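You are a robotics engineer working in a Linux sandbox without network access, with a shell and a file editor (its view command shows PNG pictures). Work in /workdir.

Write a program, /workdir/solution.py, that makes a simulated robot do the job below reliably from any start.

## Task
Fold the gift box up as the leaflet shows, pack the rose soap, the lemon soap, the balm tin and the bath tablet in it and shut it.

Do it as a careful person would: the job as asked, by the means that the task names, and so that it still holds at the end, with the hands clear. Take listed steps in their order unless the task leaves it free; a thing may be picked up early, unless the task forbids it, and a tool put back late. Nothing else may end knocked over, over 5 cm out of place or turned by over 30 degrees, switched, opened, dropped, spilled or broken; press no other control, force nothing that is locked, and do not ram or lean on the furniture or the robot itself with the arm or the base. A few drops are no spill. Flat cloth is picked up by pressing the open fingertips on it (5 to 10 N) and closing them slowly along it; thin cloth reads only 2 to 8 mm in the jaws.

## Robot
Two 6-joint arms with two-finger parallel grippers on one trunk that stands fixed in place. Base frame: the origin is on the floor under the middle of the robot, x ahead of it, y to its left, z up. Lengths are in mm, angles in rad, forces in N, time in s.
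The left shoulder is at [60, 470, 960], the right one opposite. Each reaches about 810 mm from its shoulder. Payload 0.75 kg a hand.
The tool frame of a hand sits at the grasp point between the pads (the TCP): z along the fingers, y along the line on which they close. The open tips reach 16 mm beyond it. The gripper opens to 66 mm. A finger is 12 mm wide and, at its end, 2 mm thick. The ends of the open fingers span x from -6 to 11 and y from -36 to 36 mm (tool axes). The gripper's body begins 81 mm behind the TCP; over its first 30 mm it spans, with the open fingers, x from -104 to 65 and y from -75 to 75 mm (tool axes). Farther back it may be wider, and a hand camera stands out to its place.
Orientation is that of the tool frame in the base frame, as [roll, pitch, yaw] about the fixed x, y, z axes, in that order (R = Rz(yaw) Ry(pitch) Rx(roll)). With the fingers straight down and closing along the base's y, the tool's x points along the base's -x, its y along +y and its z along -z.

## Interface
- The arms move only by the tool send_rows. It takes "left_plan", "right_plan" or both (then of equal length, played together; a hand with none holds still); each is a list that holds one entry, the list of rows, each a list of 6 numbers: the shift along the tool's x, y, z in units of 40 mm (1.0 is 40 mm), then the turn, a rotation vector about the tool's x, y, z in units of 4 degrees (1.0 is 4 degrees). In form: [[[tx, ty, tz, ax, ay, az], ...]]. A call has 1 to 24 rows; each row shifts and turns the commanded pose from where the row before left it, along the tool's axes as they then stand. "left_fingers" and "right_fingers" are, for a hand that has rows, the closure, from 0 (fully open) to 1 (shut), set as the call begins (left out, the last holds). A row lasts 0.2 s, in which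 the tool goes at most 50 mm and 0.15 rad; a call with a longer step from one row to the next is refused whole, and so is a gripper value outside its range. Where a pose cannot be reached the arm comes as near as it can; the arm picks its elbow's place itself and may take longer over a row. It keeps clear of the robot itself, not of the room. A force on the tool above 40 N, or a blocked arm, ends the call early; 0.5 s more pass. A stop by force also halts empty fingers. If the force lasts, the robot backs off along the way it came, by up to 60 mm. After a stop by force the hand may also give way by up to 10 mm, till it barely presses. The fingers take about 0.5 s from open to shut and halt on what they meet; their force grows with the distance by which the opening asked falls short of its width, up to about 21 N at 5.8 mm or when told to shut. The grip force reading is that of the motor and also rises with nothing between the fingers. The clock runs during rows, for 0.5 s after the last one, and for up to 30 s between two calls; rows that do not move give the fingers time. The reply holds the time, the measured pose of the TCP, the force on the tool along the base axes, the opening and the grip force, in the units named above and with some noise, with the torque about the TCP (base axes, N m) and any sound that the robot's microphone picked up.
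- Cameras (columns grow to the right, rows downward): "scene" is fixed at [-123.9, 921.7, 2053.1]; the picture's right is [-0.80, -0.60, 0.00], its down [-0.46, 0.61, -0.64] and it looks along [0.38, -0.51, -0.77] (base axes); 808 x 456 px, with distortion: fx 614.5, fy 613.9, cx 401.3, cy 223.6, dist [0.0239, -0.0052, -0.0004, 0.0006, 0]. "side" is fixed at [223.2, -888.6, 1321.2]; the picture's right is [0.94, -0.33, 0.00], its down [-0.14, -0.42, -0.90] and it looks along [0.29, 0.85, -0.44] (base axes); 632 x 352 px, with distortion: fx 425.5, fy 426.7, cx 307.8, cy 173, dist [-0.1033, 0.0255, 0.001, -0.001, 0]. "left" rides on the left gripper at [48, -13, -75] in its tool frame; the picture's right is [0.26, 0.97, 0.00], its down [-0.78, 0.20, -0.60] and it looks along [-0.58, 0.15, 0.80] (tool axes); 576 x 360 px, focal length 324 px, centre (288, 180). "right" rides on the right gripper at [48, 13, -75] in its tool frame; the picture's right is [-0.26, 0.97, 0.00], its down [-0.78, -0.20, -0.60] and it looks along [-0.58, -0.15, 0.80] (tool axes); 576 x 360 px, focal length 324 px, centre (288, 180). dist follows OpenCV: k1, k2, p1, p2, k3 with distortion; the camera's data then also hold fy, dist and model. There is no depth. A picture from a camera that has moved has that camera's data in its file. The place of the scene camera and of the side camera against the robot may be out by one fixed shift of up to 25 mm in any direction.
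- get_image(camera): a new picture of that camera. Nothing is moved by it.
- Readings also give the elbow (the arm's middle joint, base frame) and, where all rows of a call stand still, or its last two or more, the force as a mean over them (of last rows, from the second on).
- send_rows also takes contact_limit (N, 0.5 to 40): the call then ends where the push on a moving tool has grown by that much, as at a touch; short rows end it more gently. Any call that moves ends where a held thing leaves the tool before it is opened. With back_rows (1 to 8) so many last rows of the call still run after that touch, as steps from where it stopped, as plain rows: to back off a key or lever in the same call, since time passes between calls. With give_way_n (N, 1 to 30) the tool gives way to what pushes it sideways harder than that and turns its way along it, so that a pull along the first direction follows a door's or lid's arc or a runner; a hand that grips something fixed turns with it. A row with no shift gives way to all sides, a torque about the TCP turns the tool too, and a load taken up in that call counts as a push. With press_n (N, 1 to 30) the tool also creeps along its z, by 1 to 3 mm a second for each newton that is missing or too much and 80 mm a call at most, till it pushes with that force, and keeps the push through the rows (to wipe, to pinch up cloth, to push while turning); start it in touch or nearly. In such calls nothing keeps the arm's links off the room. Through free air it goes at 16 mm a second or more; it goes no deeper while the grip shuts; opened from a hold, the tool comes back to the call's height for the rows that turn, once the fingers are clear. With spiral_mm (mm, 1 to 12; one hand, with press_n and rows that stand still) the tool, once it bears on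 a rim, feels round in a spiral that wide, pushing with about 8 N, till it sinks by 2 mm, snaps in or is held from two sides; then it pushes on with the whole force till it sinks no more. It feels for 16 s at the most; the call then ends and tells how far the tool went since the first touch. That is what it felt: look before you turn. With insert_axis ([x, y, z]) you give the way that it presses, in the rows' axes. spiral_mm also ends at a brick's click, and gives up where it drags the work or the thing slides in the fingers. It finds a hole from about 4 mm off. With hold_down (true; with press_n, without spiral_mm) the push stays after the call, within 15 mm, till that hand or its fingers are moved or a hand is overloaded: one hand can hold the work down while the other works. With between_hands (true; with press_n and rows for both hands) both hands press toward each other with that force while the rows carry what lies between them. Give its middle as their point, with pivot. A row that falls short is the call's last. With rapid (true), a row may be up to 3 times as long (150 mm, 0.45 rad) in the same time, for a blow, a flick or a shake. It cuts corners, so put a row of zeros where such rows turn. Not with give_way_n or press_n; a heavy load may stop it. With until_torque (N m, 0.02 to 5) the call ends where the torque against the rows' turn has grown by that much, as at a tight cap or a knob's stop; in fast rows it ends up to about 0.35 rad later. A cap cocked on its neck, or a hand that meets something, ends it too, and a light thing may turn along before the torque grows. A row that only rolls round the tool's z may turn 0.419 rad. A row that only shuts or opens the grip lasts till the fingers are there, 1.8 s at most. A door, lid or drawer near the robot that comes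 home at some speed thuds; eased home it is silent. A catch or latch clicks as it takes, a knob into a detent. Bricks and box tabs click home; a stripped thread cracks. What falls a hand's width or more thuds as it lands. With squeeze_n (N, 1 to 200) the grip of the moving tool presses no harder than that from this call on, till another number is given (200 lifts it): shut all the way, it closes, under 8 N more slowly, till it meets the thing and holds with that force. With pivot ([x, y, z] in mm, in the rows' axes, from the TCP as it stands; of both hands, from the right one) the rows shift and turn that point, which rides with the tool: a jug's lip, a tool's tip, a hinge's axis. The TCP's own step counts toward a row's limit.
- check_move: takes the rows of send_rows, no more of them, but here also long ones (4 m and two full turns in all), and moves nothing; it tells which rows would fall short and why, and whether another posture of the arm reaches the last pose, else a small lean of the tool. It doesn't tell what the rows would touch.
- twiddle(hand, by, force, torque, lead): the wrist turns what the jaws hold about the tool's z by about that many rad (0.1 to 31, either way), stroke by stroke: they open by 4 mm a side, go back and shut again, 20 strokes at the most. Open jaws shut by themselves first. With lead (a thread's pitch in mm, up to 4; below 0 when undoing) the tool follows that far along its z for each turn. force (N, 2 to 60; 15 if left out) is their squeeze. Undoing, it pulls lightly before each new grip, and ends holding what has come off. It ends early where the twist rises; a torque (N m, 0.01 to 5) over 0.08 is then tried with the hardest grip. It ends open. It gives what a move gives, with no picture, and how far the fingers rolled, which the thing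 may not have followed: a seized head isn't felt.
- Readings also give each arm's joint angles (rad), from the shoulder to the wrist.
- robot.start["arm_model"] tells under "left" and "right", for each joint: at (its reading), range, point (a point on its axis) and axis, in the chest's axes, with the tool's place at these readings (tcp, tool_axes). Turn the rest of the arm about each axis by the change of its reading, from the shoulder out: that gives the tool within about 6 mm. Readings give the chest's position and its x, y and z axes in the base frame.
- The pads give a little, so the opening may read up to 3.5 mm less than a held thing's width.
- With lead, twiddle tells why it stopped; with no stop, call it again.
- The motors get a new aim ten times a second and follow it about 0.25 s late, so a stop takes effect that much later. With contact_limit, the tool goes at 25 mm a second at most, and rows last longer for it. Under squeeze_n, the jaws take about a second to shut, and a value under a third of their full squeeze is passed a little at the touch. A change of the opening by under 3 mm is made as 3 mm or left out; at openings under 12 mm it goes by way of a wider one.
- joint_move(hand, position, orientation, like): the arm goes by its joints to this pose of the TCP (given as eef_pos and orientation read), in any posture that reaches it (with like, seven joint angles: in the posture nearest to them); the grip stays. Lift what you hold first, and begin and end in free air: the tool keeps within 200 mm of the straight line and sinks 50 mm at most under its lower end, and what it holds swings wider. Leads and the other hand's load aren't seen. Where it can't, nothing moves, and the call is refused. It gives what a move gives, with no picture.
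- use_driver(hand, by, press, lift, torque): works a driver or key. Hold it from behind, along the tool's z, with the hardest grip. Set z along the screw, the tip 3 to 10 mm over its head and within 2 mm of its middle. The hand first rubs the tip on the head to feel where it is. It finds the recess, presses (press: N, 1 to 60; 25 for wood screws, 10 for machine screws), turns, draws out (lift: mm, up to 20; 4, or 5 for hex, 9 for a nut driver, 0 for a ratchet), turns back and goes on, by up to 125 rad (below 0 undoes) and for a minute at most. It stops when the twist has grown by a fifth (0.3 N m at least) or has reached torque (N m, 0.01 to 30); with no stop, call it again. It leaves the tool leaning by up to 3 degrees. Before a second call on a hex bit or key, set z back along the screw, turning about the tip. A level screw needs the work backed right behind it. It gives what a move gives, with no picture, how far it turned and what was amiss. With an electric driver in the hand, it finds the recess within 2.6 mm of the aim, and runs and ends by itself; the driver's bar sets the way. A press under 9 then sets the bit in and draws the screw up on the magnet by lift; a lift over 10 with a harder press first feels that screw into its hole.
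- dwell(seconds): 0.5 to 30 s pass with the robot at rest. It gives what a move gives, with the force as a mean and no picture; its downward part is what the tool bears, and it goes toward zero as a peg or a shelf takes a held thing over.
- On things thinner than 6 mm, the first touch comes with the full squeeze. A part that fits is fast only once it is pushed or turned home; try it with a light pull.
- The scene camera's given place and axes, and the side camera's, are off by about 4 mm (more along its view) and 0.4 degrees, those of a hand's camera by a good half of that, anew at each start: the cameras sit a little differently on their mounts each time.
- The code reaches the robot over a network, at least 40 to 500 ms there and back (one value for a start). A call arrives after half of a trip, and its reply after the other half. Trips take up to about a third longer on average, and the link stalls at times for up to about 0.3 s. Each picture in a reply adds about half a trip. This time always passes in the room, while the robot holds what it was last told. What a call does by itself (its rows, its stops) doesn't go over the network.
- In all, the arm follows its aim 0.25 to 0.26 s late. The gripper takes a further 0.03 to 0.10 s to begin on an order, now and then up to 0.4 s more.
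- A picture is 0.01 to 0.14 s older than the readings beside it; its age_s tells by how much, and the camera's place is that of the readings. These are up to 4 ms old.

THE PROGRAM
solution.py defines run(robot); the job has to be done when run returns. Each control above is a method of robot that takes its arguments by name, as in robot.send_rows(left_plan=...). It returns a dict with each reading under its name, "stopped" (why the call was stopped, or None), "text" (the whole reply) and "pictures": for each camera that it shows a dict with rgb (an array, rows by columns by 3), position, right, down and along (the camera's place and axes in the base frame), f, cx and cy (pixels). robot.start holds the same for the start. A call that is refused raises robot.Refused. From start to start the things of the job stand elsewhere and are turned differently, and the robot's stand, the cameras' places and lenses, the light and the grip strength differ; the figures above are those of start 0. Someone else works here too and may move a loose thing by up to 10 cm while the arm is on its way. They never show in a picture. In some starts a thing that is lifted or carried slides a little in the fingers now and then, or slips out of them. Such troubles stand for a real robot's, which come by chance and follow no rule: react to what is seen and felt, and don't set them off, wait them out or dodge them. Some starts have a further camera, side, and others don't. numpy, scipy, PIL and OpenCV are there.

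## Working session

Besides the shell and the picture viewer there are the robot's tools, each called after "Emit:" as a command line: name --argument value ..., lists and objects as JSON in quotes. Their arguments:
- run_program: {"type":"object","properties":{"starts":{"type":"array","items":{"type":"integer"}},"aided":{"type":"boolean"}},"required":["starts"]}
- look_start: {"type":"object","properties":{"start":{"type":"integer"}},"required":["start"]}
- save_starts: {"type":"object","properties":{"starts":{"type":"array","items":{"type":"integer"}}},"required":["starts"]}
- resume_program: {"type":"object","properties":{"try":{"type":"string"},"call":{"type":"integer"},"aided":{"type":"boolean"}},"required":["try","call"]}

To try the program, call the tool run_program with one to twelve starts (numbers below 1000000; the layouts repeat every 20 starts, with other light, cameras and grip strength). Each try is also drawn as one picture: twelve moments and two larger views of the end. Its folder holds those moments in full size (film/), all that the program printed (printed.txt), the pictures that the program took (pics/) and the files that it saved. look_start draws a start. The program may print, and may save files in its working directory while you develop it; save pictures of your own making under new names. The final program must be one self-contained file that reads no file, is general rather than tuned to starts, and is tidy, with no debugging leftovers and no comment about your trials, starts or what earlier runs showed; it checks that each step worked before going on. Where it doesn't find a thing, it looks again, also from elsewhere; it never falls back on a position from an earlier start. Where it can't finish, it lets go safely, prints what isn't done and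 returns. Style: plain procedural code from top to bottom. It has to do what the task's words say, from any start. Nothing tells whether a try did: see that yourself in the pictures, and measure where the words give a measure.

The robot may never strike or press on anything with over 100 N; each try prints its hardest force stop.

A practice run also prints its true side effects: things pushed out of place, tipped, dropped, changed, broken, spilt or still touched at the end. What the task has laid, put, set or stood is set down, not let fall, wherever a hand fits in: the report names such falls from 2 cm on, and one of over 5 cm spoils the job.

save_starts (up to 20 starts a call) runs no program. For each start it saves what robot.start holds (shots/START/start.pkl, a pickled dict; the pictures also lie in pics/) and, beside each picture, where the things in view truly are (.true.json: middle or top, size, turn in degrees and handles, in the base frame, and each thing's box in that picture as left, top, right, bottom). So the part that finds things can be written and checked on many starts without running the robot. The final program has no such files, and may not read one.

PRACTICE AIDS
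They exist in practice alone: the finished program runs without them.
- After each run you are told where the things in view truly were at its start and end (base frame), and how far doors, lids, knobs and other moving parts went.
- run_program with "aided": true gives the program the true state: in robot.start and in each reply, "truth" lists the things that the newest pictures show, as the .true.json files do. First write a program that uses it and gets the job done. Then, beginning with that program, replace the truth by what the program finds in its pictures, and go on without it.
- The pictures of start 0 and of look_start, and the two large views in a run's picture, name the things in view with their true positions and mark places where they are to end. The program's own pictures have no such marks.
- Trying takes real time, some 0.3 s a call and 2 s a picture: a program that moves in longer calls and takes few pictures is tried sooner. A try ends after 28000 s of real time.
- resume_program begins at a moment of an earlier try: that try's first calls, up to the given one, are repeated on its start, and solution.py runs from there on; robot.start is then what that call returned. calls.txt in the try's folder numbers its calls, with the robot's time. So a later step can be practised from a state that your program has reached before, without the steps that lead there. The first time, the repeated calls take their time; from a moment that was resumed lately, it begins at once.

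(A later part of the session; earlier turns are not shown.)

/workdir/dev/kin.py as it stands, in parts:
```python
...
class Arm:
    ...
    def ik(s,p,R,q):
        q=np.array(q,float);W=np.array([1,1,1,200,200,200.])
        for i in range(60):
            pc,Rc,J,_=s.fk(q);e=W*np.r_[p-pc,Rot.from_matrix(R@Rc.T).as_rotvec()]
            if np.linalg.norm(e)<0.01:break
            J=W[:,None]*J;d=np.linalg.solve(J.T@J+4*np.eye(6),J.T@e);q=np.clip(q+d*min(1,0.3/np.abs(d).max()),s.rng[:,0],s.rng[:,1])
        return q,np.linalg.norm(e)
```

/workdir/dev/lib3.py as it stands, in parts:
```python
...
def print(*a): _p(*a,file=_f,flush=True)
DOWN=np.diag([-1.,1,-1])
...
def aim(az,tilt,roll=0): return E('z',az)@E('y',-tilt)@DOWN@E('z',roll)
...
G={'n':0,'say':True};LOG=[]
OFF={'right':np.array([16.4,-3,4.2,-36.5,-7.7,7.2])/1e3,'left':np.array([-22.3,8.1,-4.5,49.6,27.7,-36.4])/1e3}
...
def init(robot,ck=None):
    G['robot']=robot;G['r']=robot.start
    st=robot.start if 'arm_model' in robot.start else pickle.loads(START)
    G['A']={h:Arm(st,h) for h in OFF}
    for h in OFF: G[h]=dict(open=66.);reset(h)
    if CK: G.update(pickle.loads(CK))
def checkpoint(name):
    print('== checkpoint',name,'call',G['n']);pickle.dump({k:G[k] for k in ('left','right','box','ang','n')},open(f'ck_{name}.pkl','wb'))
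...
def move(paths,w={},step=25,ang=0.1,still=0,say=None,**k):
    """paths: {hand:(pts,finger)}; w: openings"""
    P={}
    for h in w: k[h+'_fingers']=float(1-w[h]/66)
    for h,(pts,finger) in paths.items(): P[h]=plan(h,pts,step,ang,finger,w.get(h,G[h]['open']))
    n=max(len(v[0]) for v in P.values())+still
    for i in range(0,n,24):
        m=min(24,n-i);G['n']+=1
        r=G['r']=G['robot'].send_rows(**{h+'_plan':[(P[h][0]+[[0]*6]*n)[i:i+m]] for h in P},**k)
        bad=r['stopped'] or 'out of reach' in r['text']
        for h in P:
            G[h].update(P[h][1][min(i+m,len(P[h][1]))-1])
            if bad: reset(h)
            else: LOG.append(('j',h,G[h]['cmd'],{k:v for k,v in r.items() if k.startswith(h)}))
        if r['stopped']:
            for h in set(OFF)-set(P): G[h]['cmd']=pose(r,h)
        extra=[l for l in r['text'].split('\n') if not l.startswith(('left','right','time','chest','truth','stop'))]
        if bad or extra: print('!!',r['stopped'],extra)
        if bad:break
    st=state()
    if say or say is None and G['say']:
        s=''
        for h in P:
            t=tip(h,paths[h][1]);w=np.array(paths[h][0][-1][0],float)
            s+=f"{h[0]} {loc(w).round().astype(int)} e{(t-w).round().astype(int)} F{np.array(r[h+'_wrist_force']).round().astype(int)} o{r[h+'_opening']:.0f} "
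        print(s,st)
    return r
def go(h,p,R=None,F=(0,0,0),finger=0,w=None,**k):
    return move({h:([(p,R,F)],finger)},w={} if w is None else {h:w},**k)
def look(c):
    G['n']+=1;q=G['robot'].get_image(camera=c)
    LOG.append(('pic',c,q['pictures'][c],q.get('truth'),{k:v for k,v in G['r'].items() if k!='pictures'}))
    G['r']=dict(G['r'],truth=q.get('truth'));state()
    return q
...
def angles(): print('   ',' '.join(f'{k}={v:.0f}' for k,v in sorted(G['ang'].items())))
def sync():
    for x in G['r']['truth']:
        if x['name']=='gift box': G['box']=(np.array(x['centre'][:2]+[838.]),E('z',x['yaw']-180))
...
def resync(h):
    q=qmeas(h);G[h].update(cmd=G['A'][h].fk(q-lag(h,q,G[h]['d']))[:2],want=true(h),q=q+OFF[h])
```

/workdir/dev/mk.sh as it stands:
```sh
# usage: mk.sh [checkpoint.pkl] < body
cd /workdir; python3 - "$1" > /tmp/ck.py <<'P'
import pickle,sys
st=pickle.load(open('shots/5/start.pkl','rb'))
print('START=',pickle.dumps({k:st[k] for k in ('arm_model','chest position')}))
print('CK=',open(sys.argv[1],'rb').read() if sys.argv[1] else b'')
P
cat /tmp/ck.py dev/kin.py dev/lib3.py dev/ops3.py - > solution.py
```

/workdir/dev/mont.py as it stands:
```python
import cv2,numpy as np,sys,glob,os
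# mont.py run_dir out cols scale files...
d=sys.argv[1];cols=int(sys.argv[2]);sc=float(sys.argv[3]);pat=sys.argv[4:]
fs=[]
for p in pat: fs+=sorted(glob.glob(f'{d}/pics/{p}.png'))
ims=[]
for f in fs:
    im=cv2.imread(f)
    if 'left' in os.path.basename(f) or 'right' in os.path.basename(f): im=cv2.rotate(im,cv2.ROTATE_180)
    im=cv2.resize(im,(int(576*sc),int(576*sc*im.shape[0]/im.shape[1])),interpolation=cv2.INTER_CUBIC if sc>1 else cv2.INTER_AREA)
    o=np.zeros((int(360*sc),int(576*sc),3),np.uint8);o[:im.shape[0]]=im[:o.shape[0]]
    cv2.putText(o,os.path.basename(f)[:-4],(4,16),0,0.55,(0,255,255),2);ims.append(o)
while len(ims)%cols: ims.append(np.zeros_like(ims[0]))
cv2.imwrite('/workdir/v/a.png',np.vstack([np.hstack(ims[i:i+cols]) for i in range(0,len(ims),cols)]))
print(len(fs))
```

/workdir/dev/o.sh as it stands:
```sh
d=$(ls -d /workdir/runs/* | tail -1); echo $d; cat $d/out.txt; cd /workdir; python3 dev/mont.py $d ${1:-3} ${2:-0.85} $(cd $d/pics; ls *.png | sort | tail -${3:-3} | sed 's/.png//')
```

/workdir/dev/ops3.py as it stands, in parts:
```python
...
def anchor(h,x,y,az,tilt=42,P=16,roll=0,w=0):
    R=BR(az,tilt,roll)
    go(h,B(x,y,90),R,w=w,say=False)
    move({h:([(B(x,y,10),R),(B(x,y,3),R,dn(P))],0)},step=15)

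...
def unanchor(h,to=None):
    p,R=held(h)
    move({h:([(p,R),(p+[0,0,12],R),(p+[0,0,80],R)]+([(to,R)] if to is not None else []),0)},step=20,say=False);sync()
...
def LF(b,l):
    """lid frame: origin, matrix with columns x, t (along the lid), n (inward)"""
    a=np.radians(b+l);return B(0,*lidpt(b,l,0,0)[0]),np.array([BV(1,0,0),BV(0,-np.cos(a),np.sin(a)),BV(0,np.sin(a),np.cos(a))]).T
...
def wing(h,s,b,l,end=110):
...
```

View /workdir/v/a.png

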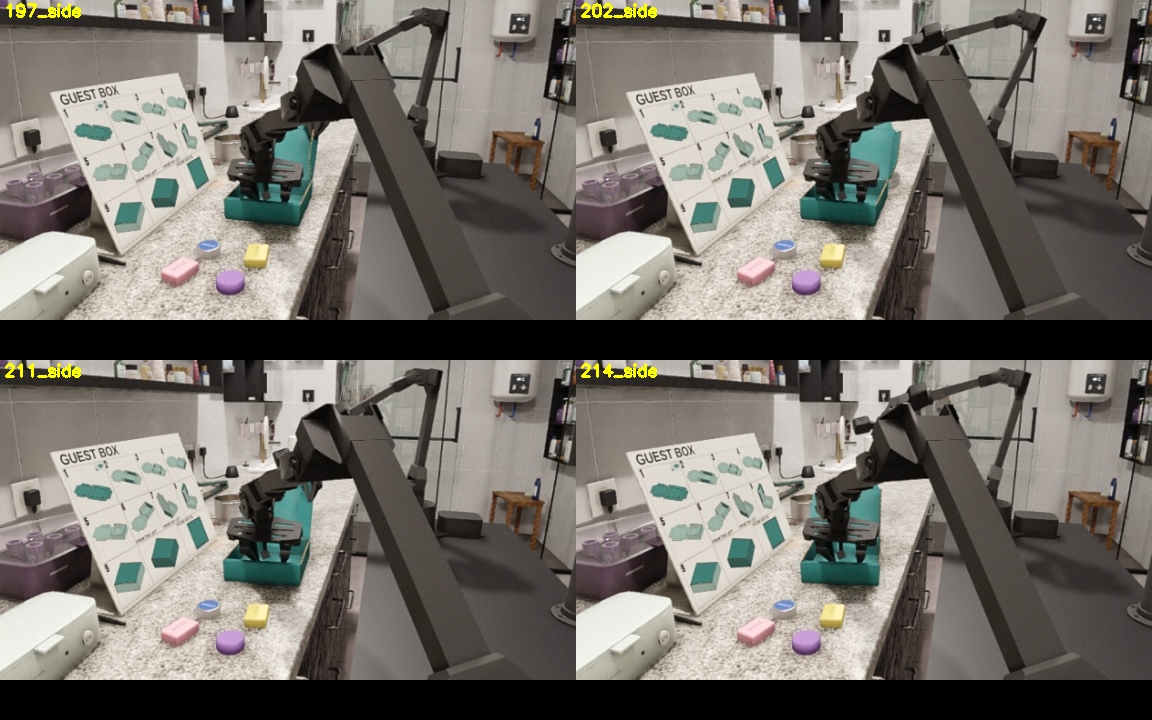

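```bash
cd /workdir; python3 - <<'E'
s=open('dev/lib3.py').read()
s=s.replace("        if bad:break\n","""        if bad:
            if r['stopped'] and 'held thing' in r['stopped'] and not G.get('again'):
                G['again']=1
                for o in set(OFF)-set(P):
                    if np.any(G[o]['F']): move({o:([(G[o]['want'][0]+16*G[o]['want'][1][:,2],None,G[o]['F'])],0)},say=False)
                r=move({h:(pts[-1:],f) for h,(pts,f) in paths.items()},w=w,step=step,ang=ang,still=still,say=False);G['again']=0
            break
""")
open('dev/lib3.py','w').write(s)
open('dev/ops3.py','a').write('''def flap(h,b=22,l=12,end=110,b0=28,l0=18,roll=90):
    def Q(b,l,a,r=12):
        o,M=LF(b,l);d=M@[0,np.cos(np.radians(a)),np.sin(np.radians(a))]
        R=G['box'][1]@E('x',90-b-l-a)@E('y',-35)@aim(90,0,roll)
        return o+M@[-5,153.3,0]+12*d-(r-12)*R[:,2],R
    go(h,*Q(b0,l0,0,70),w=66,say=False);go(h,*Q(b0,l0,0),step=15);go(h,*Q(b0,l0,0),w=0,still=3)
    for a in (30,60,90,end): move({h:([Q(b,l,t) for t in np.linspace(a-30+(10 if a==end else 0),a,4)[1:]],0)},step=8)
    look('side');move({h:([Q(b,l,80),Q(b0,l0,55)],0)},step=8,say=False);go(h,*Q(b0,l0,55),w=40,still=2,say=False);go(h,*Q(b0,l0,55,70),say=False);look('side');angles()
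''')
E
cat > /tmp/t.py <<'E'
import sys;sys.path.insert(0,'dev')
from kin import *
st=pickle.load(open('shots/5/start.pkl','rb'));a=Arm(st,'right')
E=lambda ax,d:Rot.from_euler(ax,d,degrees=True).as_matrix();DOWN=np.diag([-1.,1,-1])
for bx in (310,380,480):
  for roll in (90,-90):
    q=a.at.copy()
    for an in (0,55,110):
        R=E('x',90-34-an)@E('y',-35)@E('z',90)@DOWN@E('z',roll)
        q,e=a.ik(np.array([bx,-85-245,838+110.])-16*R[:,2],R,q);print(bx,roll,an,(q*57.3).round(),round(e))
E
python3 /tmp/t.py
sh dev/mk.sh runs/067_start5/ck_wing1.pkl <<'E'
def run(robot):
    init(robot);look('scene');sync();unanchor('left');resync('left');anchor('left',0,0,-90,tilt=30,P=22,w=50);sync()
    wing('right',1,27,20);checkpoint('wing2');sync()
    flap('right');checkpoint('flap')
E
```

```text
310 90 0 [ -3. -29. 162.  93.  45. -56.] 0
310 90 55 [ 47. -27. 143. -36.  45.  69.] 0
310 90 110 [ 66.   5. 127. -53.  87.  70.] 0
310 -90 0 [ -3. -29. 162. -87. -45. -56.] 0
310 -90 55 [  49.  -28.  137. -175.  -51.   66.] 168
310 -90 110 [  70.    3.  112. -175. -101.   58.] 275
380 90 0 [ -2. -13. 150.  97.  45. -61.] 0
380 90 55 [ 35. -16. 134. -32.  36.  57.] 0
380 90 110 [ 55.  11. 119. -59.  82.  64.] 0
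380 -90 0 [ -2. -13. 150. -83. -45. -61.] 0
380 -90 55 [  36.  -16.  130. -175.  -41.   54.] 145
380 -90 110 [  60.    7.  102. -175.  -97.   49.] 302
480 90 0 [ -1.   4. 130.  95.  44. -57.] 0
480 90 55 [ 25.  -0. 117. -25.  33.  42.] 0
480 90 110 [ 44.  21. 103. -64.  77.  54.] 0
480 -90 0 [ -1.   4. 130. -85. -44. -57.] 0
480 -90 55 [  25.   -0.  114. -175.  -35.   41.] 115
480 -90 110 [  49.   16.   86. -175.  -91.   37.] 322
```

Emit:
resume_program --try "067_start5" --call 174 --aided true

```text
start 5: the program ran to its end; ended at 400 s after 41 calls; force stops 0; side effects: guest box is still touched; picture: runs/068_start5/film.png
truly, at the start (base frame, mm): gift box middle [410.0, -100.0, 839.0], turned 180.0 degrees; rose soap middle [441.0, 216.0, 847.0], turned -105.0 degrees; gift box inside top [410.0, -102.0, 841.0], turned 180.0 degrees; lemon soap middle [341.0, 139.0, 847.0], turned -80.0 degrees; balm tin middle [426.0, 142.0, 847.0], turned -7.0 degrees; bath tablet middle [355.0, 224.0, 847.0], turned -4.0 degrees; gift box right front ear middle [312.0, 5.0, 839.0], turned to -0.0 degrees (shut 90.0, open 0.0); gift box right side middle [312.0, -100.0, 839.0], turned to 0.0 degrees (shut 90.0, open 0.0); gift box front wall middle [410.0, 3.0, 839.0], turned to -0.0 degrees (shut 90.0, open 0.0); gift box wall top middle [410.0, 28.0, 839.0], turned to 0.0 degrees (shut 90.0, open 0.0); gift box inner wall middle [410.0, 52.0, 839.0], turned to 0.0 degrees (shut 90.0, open 0.0); gift box right back ear middle [312.0, -203.0, 839.0], turned to 0.0 degrees (shut 90.0, open 0.0); UV steriliser start button middle [543.0, 300.0, 868.0], slid to -0.0 (shut 0.0, open 2.0); gift box back wall middle [410.0, -204.0, 839.0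], turned to -0.0 degrees (shut 90.0, open 0.0); gift box left front ear middle [508.0, 5.0, 839.0], turned to -0.0 degrees (shut 90.0, open 0.0); gift box left side middle [508.0, -100.0, 839.0], turned to 0.0 degrees (shut 90.0, open 0.0)
truly, at the end (base frame, mm): gift box middle [378.0, -79.0, 839.0], turned -175.0 degrees; rose soap middle [441.0, 216.0, 847.0], turned -105.0 degrees; gift box inside top [378.0, -81.0, 841.0], turned -175.0 degrees; lemon soap middle [341.0, 139.0, 847.0], turned -80.0 degrees; balm tin middle [426.0, 142.0, 847.0], turned -7.0 degrees; bath tablet middle [355.0, 224.0, 847.0], turned -4.0 degrees; gift box inner wall middle [371.0, -4.0, 862.0], turned to 98.9 degrees (shut 90.0, open 0.0); gift box front wall middle [370.0, 3.0, 861.0], turned to 89.4 degrees (shut 90.0, open 0.0); gift box wall top middle [371.0, -1.0, 883.0], turned to 80.0 degrees (shut 90.0, open 0.0); gift box lid flap middle [399.0, -300.0, 986.0], turned to 54.1 degrees (shut 90.0, open 0.0); gift box right side middle [301.0, -86.0, 861.0], turned to 88.5 degrees (shut 90.0, open 0.0); gift box left side middle [455.0, -72.0, 861.0], turned to 88.5 degrees (shut 90.0, open 0.0); gift box right back ear middle [333.0, -163.0, 861.0], turned to 87.6 degrees (shut 90.0, open 0.0); gift box left back ear middle [438.0, -151.0, 861.0], turned to 91.3 degrees (shut 90.0, open 0.0); gift box back wall middle [387.0, -180.0, 849.0], turned to 24.8 degrees (shut 90.0, open 0.0); gift box right lid wing middle [321.0, -248.0, 927.0], turned to 87.0 degrees (shut 90.0, open 0.0)
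truly, parts that move: gift box right front ear turns from 90 (shut) to 0 (open) degrees: -0 at the start, -0 to -0 on the way, -0 at the end; gift box right side turns from 90 (shut) to 0 (open) degrees: 0 at the start, 0 to 88.5 on the way, 88.5 at the end; gift box front wall turns from 90 (shut) to 0 (open) degrees: -0 at the start, -0 to 89.4 on the way, 89.4 at the end; gift box wall top turns from 90 (shut) to 0 (open) degrees: 0 at the start, 0 to 80 on the way, 80 at the end; gift box inner wall turns from 90 (shut) to 0 (open) degrees: 0 at the start, 0 to 99 on the way, 98.9 at the end; gift box right back ear turns from 90 (shut) to 0 (open) degrees: 0 at the start, 0 to 87.9 on the way, 87.6 at the end; UV steriliser start button slides from 0 (shut) to 2 (open) mm: -0 at the start, -0 to -0 on the way, -0 at the end; gift box back wall turns from 90 (shut) to 0 (open) degrees: -0 at the start, -0 to 29.3 on the way, 24.8 at the end
```

```bash
cd /workdir; sh dev/o.sh 2 1 4
```

```text
/workdir/runs/068_start5
l [0 0 3] e[-3  2 -3] F[-1  2 32] o50  | 383,-76 y10 
r [  94 -194  100] e[-1  3 -3] F[1 1 0] o66  | 383,-76 y10 
r [  94 -194  100] e[-1  3 -4] F[-1  0  2] o2  | 383,-76 y10 
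r [  91 -186  108] e[-1  4 -4] F[ 5  3 -1] o2  | 383,-76 y10 llw=29 
r [  83 -180  113] e[-1  4 -4] F[ 4  1 -1] o2  | 383,-76 y10 llw=59 lf=-0 
r [  72 -178  115] e[-1  2 -4] F[ 4 -1  0] o2  | 383,-76 y10 llw=89 lf=-14 
r [  64 -179  114] e[ 0 -3 -7] F[ 3 -2 -2] o2  | 383,-76 y10 llw=108 l=12 lf=-28 
    bw=29 fw=90 iw=100 l=15 lbe=92 lf=-11 lfe=90 llw=56 ls=90 rbe=88 rfe=90 rlw=88 rs=90 wt=80
== checkpoint twist1 call 190
r [ 108 -160  131] e[-2  3 -4] F[ 0  0 -2] o66  | 383,-76 y10 l=21 
r [  94 -170  122] e[-1  6 -2] F[9 2 0] o51  | 383,-76 y10 llw=59 lf=-4 
!! stopped in row 3 (right hand): the held thing left the tool; the commanded pose is now the measured one []
r [  80 -172  120] e[-4  6  1] F[ 8  2 -1] o45  | 379,-78 y6 
r [  68 -175  118] e[-1  7  3] F[7 3 0] o43  | 378,-79 y5 llw=72 l=27 
r [  58 -180  113] e[-6 11  5] F[0 2 2] o37  | 378,-79 y5 llw=97 l=32 
r [  50 -189  104] e[-10  18  12] F[-1  0  2] o32  | 378,-79 y5 llw=118 
r [  50 -172  121] e[1 1 0] F[3 0 0] o40  | 378,-79 y5 llw=62 l=22 
    bw=25 fw=90 iw=100 l=22 lbe=92 lf=3 lfe=90 llw=62 ls=90 rbe=88 rfe=90 rlw=88 rs=90 wt=80
== checkpoint wing2 call 203
r [  -5 -234  141] e[-2  0 -4] F[-2 -1 -1] o66  | 378,-79 y5 
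r [  -5 -234  141] e[-1  1 -3] F[-2  0  0] o2  | 378,-79 y5 lf=0 
r [  -5 -254  114] e[-1  3 -1] F[1 1 0] o2  | 378,-79 y5 lf=26 
r [  -5 -248  115] e[-1  3  0] F[-4 -1  0] o2  | 378,-79 y5 lf=56 
r [  -5 -242  113] e[0 2 0] F[-4 -3  1] o2  | 378,-79 y5 lf=86 
r [  -5 -239  110] e[0 3 1] F[-5 -3  1] o2  | 378,-79 y5 lf=106 l=24 
    bw=25 fw=90 iw=100 l=22 lbe=92 lf=54 lfe=90 llw=62 ls=90 rbe=88 rfe=90 rlw=88 rs=90 wt=80
== checkpoint flap call 215
4
```

View /workdir/v/a.png

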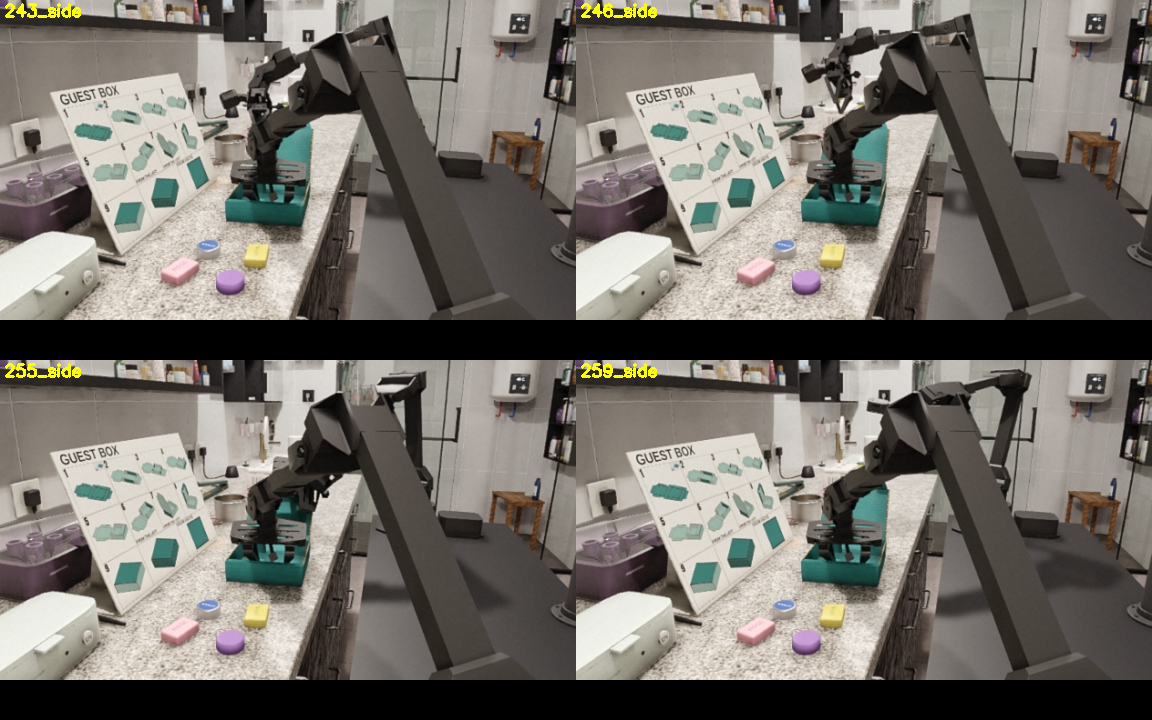

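```bash
cd /workdir; cat dev/mk.sh dev/o.sh; cat dev/kin.py; cat dev/lib3.py
```

```text
# usage: mk.sh [checkpoint.pkl] < body
cd /workdir; python3 - "$1" > /tmp/ck.py <<'P'
import pickle,sys
st=pickle.load(open('shots/5/start.pkl','rb'))
print('START=',pickle.dumps({k:st[k] for k in ('arm_model','chest position')}))
print('CK=',open(sys.argv[1],'rb').read() if sys.argv[1] else b'')
P
cat /tmp/ck.py dev/kin.py dev/lib3.py dev/ops3.py - > solution.py
d=$(ls -d /workdir/runs/* | tail -1); echo $d; cat $d/out.txt; cd /workdir; python3 dev/mont.py $d ${1:-3} ${2:-0.85} $(cd $d/pics; ls *.png | sort | tail -${3:-3} | sed 's/.png//')
import numpy as np,pickle
from scipy.spatial.transform import Rotation as Rot
IDX=[0,1,3,4,5,6]
class Arm:
    def __init__(s,start,h):
        m=start['arm_model'][h];c=np.array(start['chest position'])
        s.at=np.array(m['at'])[IDX];s.pt=np.array(m['point'])[IDX]+c;s.ax=np.array(m['axis'])[IDX];s.ax/=np.linalg.norm(s.ax,axis=1)[:,None]
        s.rng=np.array(m['range'])[IDX];s.tcp=np.array(m['tcp'])+c;s.R=Rot.from_matrix(np.array(m['tool_axes']).T).as_matrix()
    def fk(s,q):
        R=np.eye(3);t=np.zeros(3);P=[];A=[]
        for i in range(6):
            p=R@s.pt[i]+t;a=R@s.ax[i];P.append(p);A.append(a)
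            Q=Rot.from_rotvec(a*(q[i]-s.at[i])).as_matrix();R=Q@R;t=Q@(t-p)+p
        p=R@s.tcp+t;P=np.array(P);A=np.array(A)
        return p,R@s.R,np.vstack([np.cross(A,p-P).T,A.T]),P
    def ik(s,p,R,q):
        q=np.array(q,float);W=np.array([1,1,1,200,200,200.])
        for i in range(60):
            pc,Rc,J,_=s.fk(q);e=W*np.r_[p-pc,Rot.from_matrix(R@Rc.T).as_rotvec()]
            if np.linalg.norm(e)<0.01:break
            J=W[:,None]*J;d=np.linalg.solve(J.T@J+4*np.eye(6),J.T@e);q=np.clip(q+d*min(1,0.3/np.abs(d).max()),s.rng[:,0],s.rng[:,1])
        return q,np.linalg.norm(e)
import numpy as np, cv2, pickle
from scipy.spatial.transform import Rotation as Rot
np.set_printoptions(precision=1,suppress=True,linewidth=200)
_f=open('out.txt','w');_p=print
def print(*a): _p(*a,file=_f,flush=True)
DOWN=np.diag([-1.,1,-1])
def E(axis,deg): return Rot.from_euler(axis,deg,degrees=True).as_matrix()
def aim(az,tilt,roll=0): return E('z',az)@E('y',-tilt)@DOWN@E('z',roll)
def pose(r,h): return np.array(r[h+'_eef_pos'],float),Rot.from_euler('xyz',r[h+'_orientation']).as_matrix()
G={'n':0,'say':True};LOG=[]
OFF={'right':np.array([16.4,-3,4.2,-36.5,-7.7,7.2])/1e3,'left':np.array([-22.3,8.1,-4.5,49.6,27.7,-36.4])/1e3}
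K=np.array([56,245,160,48,80,32.])
def grav(a,q):
    p,R,J,P=a.fk(q);A=J[3:].T
    pts=[(P[1]+P[2])/2,(P[2]+P[4])/2,P[4]+R[:,2]*110-R[:,0]*15];m=[0.9,0.8,0.85];first=[1,2,5]
    return np.array([sum(mm*9.81e-3*np.cross(c-P[j],[0,0,-1])@A[j] for c,mm,f in zip(pts,m,first) if f>=j) for j in range(6)])
def lag(h,q,d):
    g=grav(G['A'][h],q)
    if h=='right': lo=[-9,-17.2+1.2*g[1],-7,7.5,3.2,-7];hi=[2.1,-14+4.4*g[1],5.5,12.2,7.3,3.5]
    else: lo=[-5.4,-38+4.7*g[1],-11.6,-10.8,5.3,-3.7];hi=[3.9,-34+7.6*g[1],-1,-3.8,10.3,6.8]
    lo=np.array(lo);hi=np.array(hi)
    return ((lo+hi)/2-d*(hi-lo)/2)/1e3
def qmeas(h):
    r=G['r'];return G['A'][h].ik(*pose(r,h),np.array(r[h+'_joint angles'])[IDX])[0]
def true(h): return G['A'][h].fk(qmeas(h)+OFF[h])[:2]
def reset(h): G[h].update(cmd=pose(G['r'],h),want=true(h),q=qmeas(h)+OFF[h],d=np.zeros(6),F=np.zeros(3))
def init(robot,ck=None):
    G['robot']=robot;G['r']=robot.start
    st=robot.start if 'arm_model' in robot.start else pickle.loads(START)
    G['A']={h:Arm(st,h) for h in OFF}
    for h in OFF: G[h]=dict(open=66.);reset(h)
    if CK: G.update(pickle.loads(CK))
def checkpoint(name):
    print('== checkpoint',name,'call',G['n']);pickle.dump({k:G[k] for k in ('left','right','box','ang','n')},open(f'ck_{name}.pkl','wb'))
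def plan(h,pts,step,ang,finger,w):
    s=G[h];a=G['A'][h];p,R=s['want'];w0=s['open'];p=p+R@[0,finger*w0/2,16];q=s['q'];F=s['F'];d=s['d'].copy();cp,cR=s['cmd'];rows=[];states=[]
    for pt in pts:
        p2=np.array(pt[0],float);R2=R if len(pt)<2 or pt[1] is None else pt[1];F2=np.zeros(3) if len(pt)<3 else np.array(pt[2],float)
        rv=Rot.from_matrix(R.T@R2).as_rotvec()
        n=int(max(1,np.ceil(np.linalg.norm(p2-p)/step),np.ceil(np.linalg.norm(rv)/ang),np.ceil(np.linalg.norm(F2-F)/6)))
        for i in range(1,n+1):
            w0=w0+np.clip(w-w0,-22,22);off=np.array([0,finger*w0/2,16.])
            Ri=R@Rot.from_rotvec(rv*i/n).as_matrix();pi=p+(p2-p)*i/n-Ri@off;Fi=F+(F2-F)*i/n
            q2,e=a.ik(pi,Ri,q)
            if e>1 and i==n: G['miss']=G.get('miss',0)+1;G['miss']<4 and print('IK miss',h,loc(p2),round(e,1),q2*57.3)
            d=np.clip(d+(q2-q)/0.002,-1,1);q=q2
            tau=a.fk(q)[2].T@np.r_[Fi,np.cross(Ri@off,Fi)]/1e3
            np_,nR=a.fk(q-OFF[h]-lag(h,q,d)+tau/K)[:2]
            tv=Rot.from_matrix(cR.T@nR).as_rotvec();m=int(max(np.linalg.norm(np_-cp)/48,np.linalg.norm(tv)/0.145))+1;dp=(np_-cp)/m
            for j in range(m):
                rows.append([float(v) for v in np.r_[cR.T@dp/40,tv/m/np.radians(4)]]);cp,cR=cp+dp,cR@Rot.from_rotvec(tv/m).as_matrix()
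                states.append(dict(cmd=(cp,cR),want=(pi,Ri),q=q,d=d.copy(),F=Fi,open=w))
        p,R,F=p2,R2,F2
    return rows,states
def tip(h,finger=0):
    p,R=true(h);return p+R@[0,finger*G['r'][h+'_opening']/2,16]
def move(paths,w={},step=25,ang=0.1,still=0,say=None,**k):
    """paths: {hand:(pts,finger)}; w: openings"""
    P={}
    for h in w: k[h+'_fingers']=float(1-w[h]/66)
    for h,(pts,finger) in paths.items(): P[h]=plan(h,pts,step,ang,finger,w.get(h,G[h]['open']))
    n=max(len(v[0]) for v in P.values())+still
    for i in range(0,n,24):
        m=min(24,n-i);G['n']+=1
        r=G['r']=G['robot'].send_rows(**{h+'_plan':[(P[h][0]+[[0]*6]*n)[i:i+m]] for h in P},**k)
        bad=r['stopped'] or 'out of reach' in r['text']
        for h in P:
            G[h].update(P[h][1][min(i+m,len(P[h][1]))-1])
            if bad: reset(h)
            else: LOG.append(('j',h,G[h]['cmd'],{k:v for k,v in r.items() if k.startswith(h)}))
        if r['stopped']:
            for h in set(OFF)-set(P): G[h]['cmd']=pose(r,h)
        extra=[l for l in r['text'].split('\n') if not l.startswith(('left','right','time','chest','truth','stop'))]
        if bad or extra: print('!!',r['stopped'],extra)
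        if bad:
            if r['stopped'] and 'held thing' in r['stopped'] and not G.get('again'):
                G['again']=1
                for o in set(OFF)-set(P):
                    if np.any(G[o]['F']): move({o:([(G[o]['want'][0]+16*G[o]['want'][1][:,2],None,G[o]['F'])],0)},say=False)
                r=move({h:(pts[-1:],f) for h,(pts,f) in paths.items()},w=w,step=step,ang=ang,still=still,say=False);G['again']=0
            break
    st=state()
    if say or say is None and G['say']:
        s=''
        for h in P:
            t=tip(h,paths[h][1]);w=np.array(paths[h][0][-1][0],float)
            s+=f"{h[0]} {loc(w).round().astype(int)} e{(t-w).round().astype(int)} F{np.array(r[h+'_wrist_force']).round().astype(int)} o{r[h+'_opening']:.0f} "
        print(s,st)
    return r
def go(h,p,R=None,F=(0,0,0),finger=0,w=None,**k):
    return move({h:([(p,R,F)],finger)},w={} if w is None else {h:w},**k)
def look(c):
    G['n']+=1;q=G['robot'].get_image(camera=c)
    LOG.append(('pic',c,q['pictures'][c],q.get('truth'),{k:v for k,v in G['r'].items() if k!='pictures'}))
    G['r']=dict(G['r'],truth=q.get('truth'));state()
    return q
def state():
    s='';G.setdefault('ang',{})
    for x in G['r'].get('truth') or []:
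        if x['name']=='gift box': s=f"| {x['centre'][0]:.0f},{x['centre'][1]:.0f} y{(x['yaw'])%360-180:.0f} "+(f"t{x['tilt']} " if x['tilt'] else '')+s
        elif x['name'].startswith('gift box') and 'now' in x:
            n=''.join(w[0] for w in x['name'][9:].split())
            if abs(x['now']-G['ang'].get(n,0))>1.5: G['ang'][n]=x['now'];s+=f"{n}={x['now']:.0f} "
    G['pend']=s
    return s
def angles(): print('   ',' '.join(f'{k}={v:.0f}' for k,v in sorted(G['ang'].items())))
def sync():
    for x in G['r']['truth']:
        if x['name']=='gift box': G['box']=(np.array(x['centre'][:2]+[838.]),E('z',x['yaw']-180))
def B(x,y,z): return G['box'][0]+G['box'][1]@np.array([x,y,z],float)
def BV(x,y,z): return G['box'][1]@np.array([x,y,z],float)
def loc(p): return G['box'][1].T@(p-G['box'][0])
def BR(az,tilt,roll=0): return G['box'][1]@aim(az,tilt,roll)
def save(): pickle.dump(LOG,open('log.pkl','wb'))
def dn(P): return (0,0,-P)

def resync(h):
    q=qmeas(h);G[h].update(cmd=G['A'][h].fk(q-lag(h,q,G[h]['d']))[:2],want=true(h),q=q+OFF[h])
```

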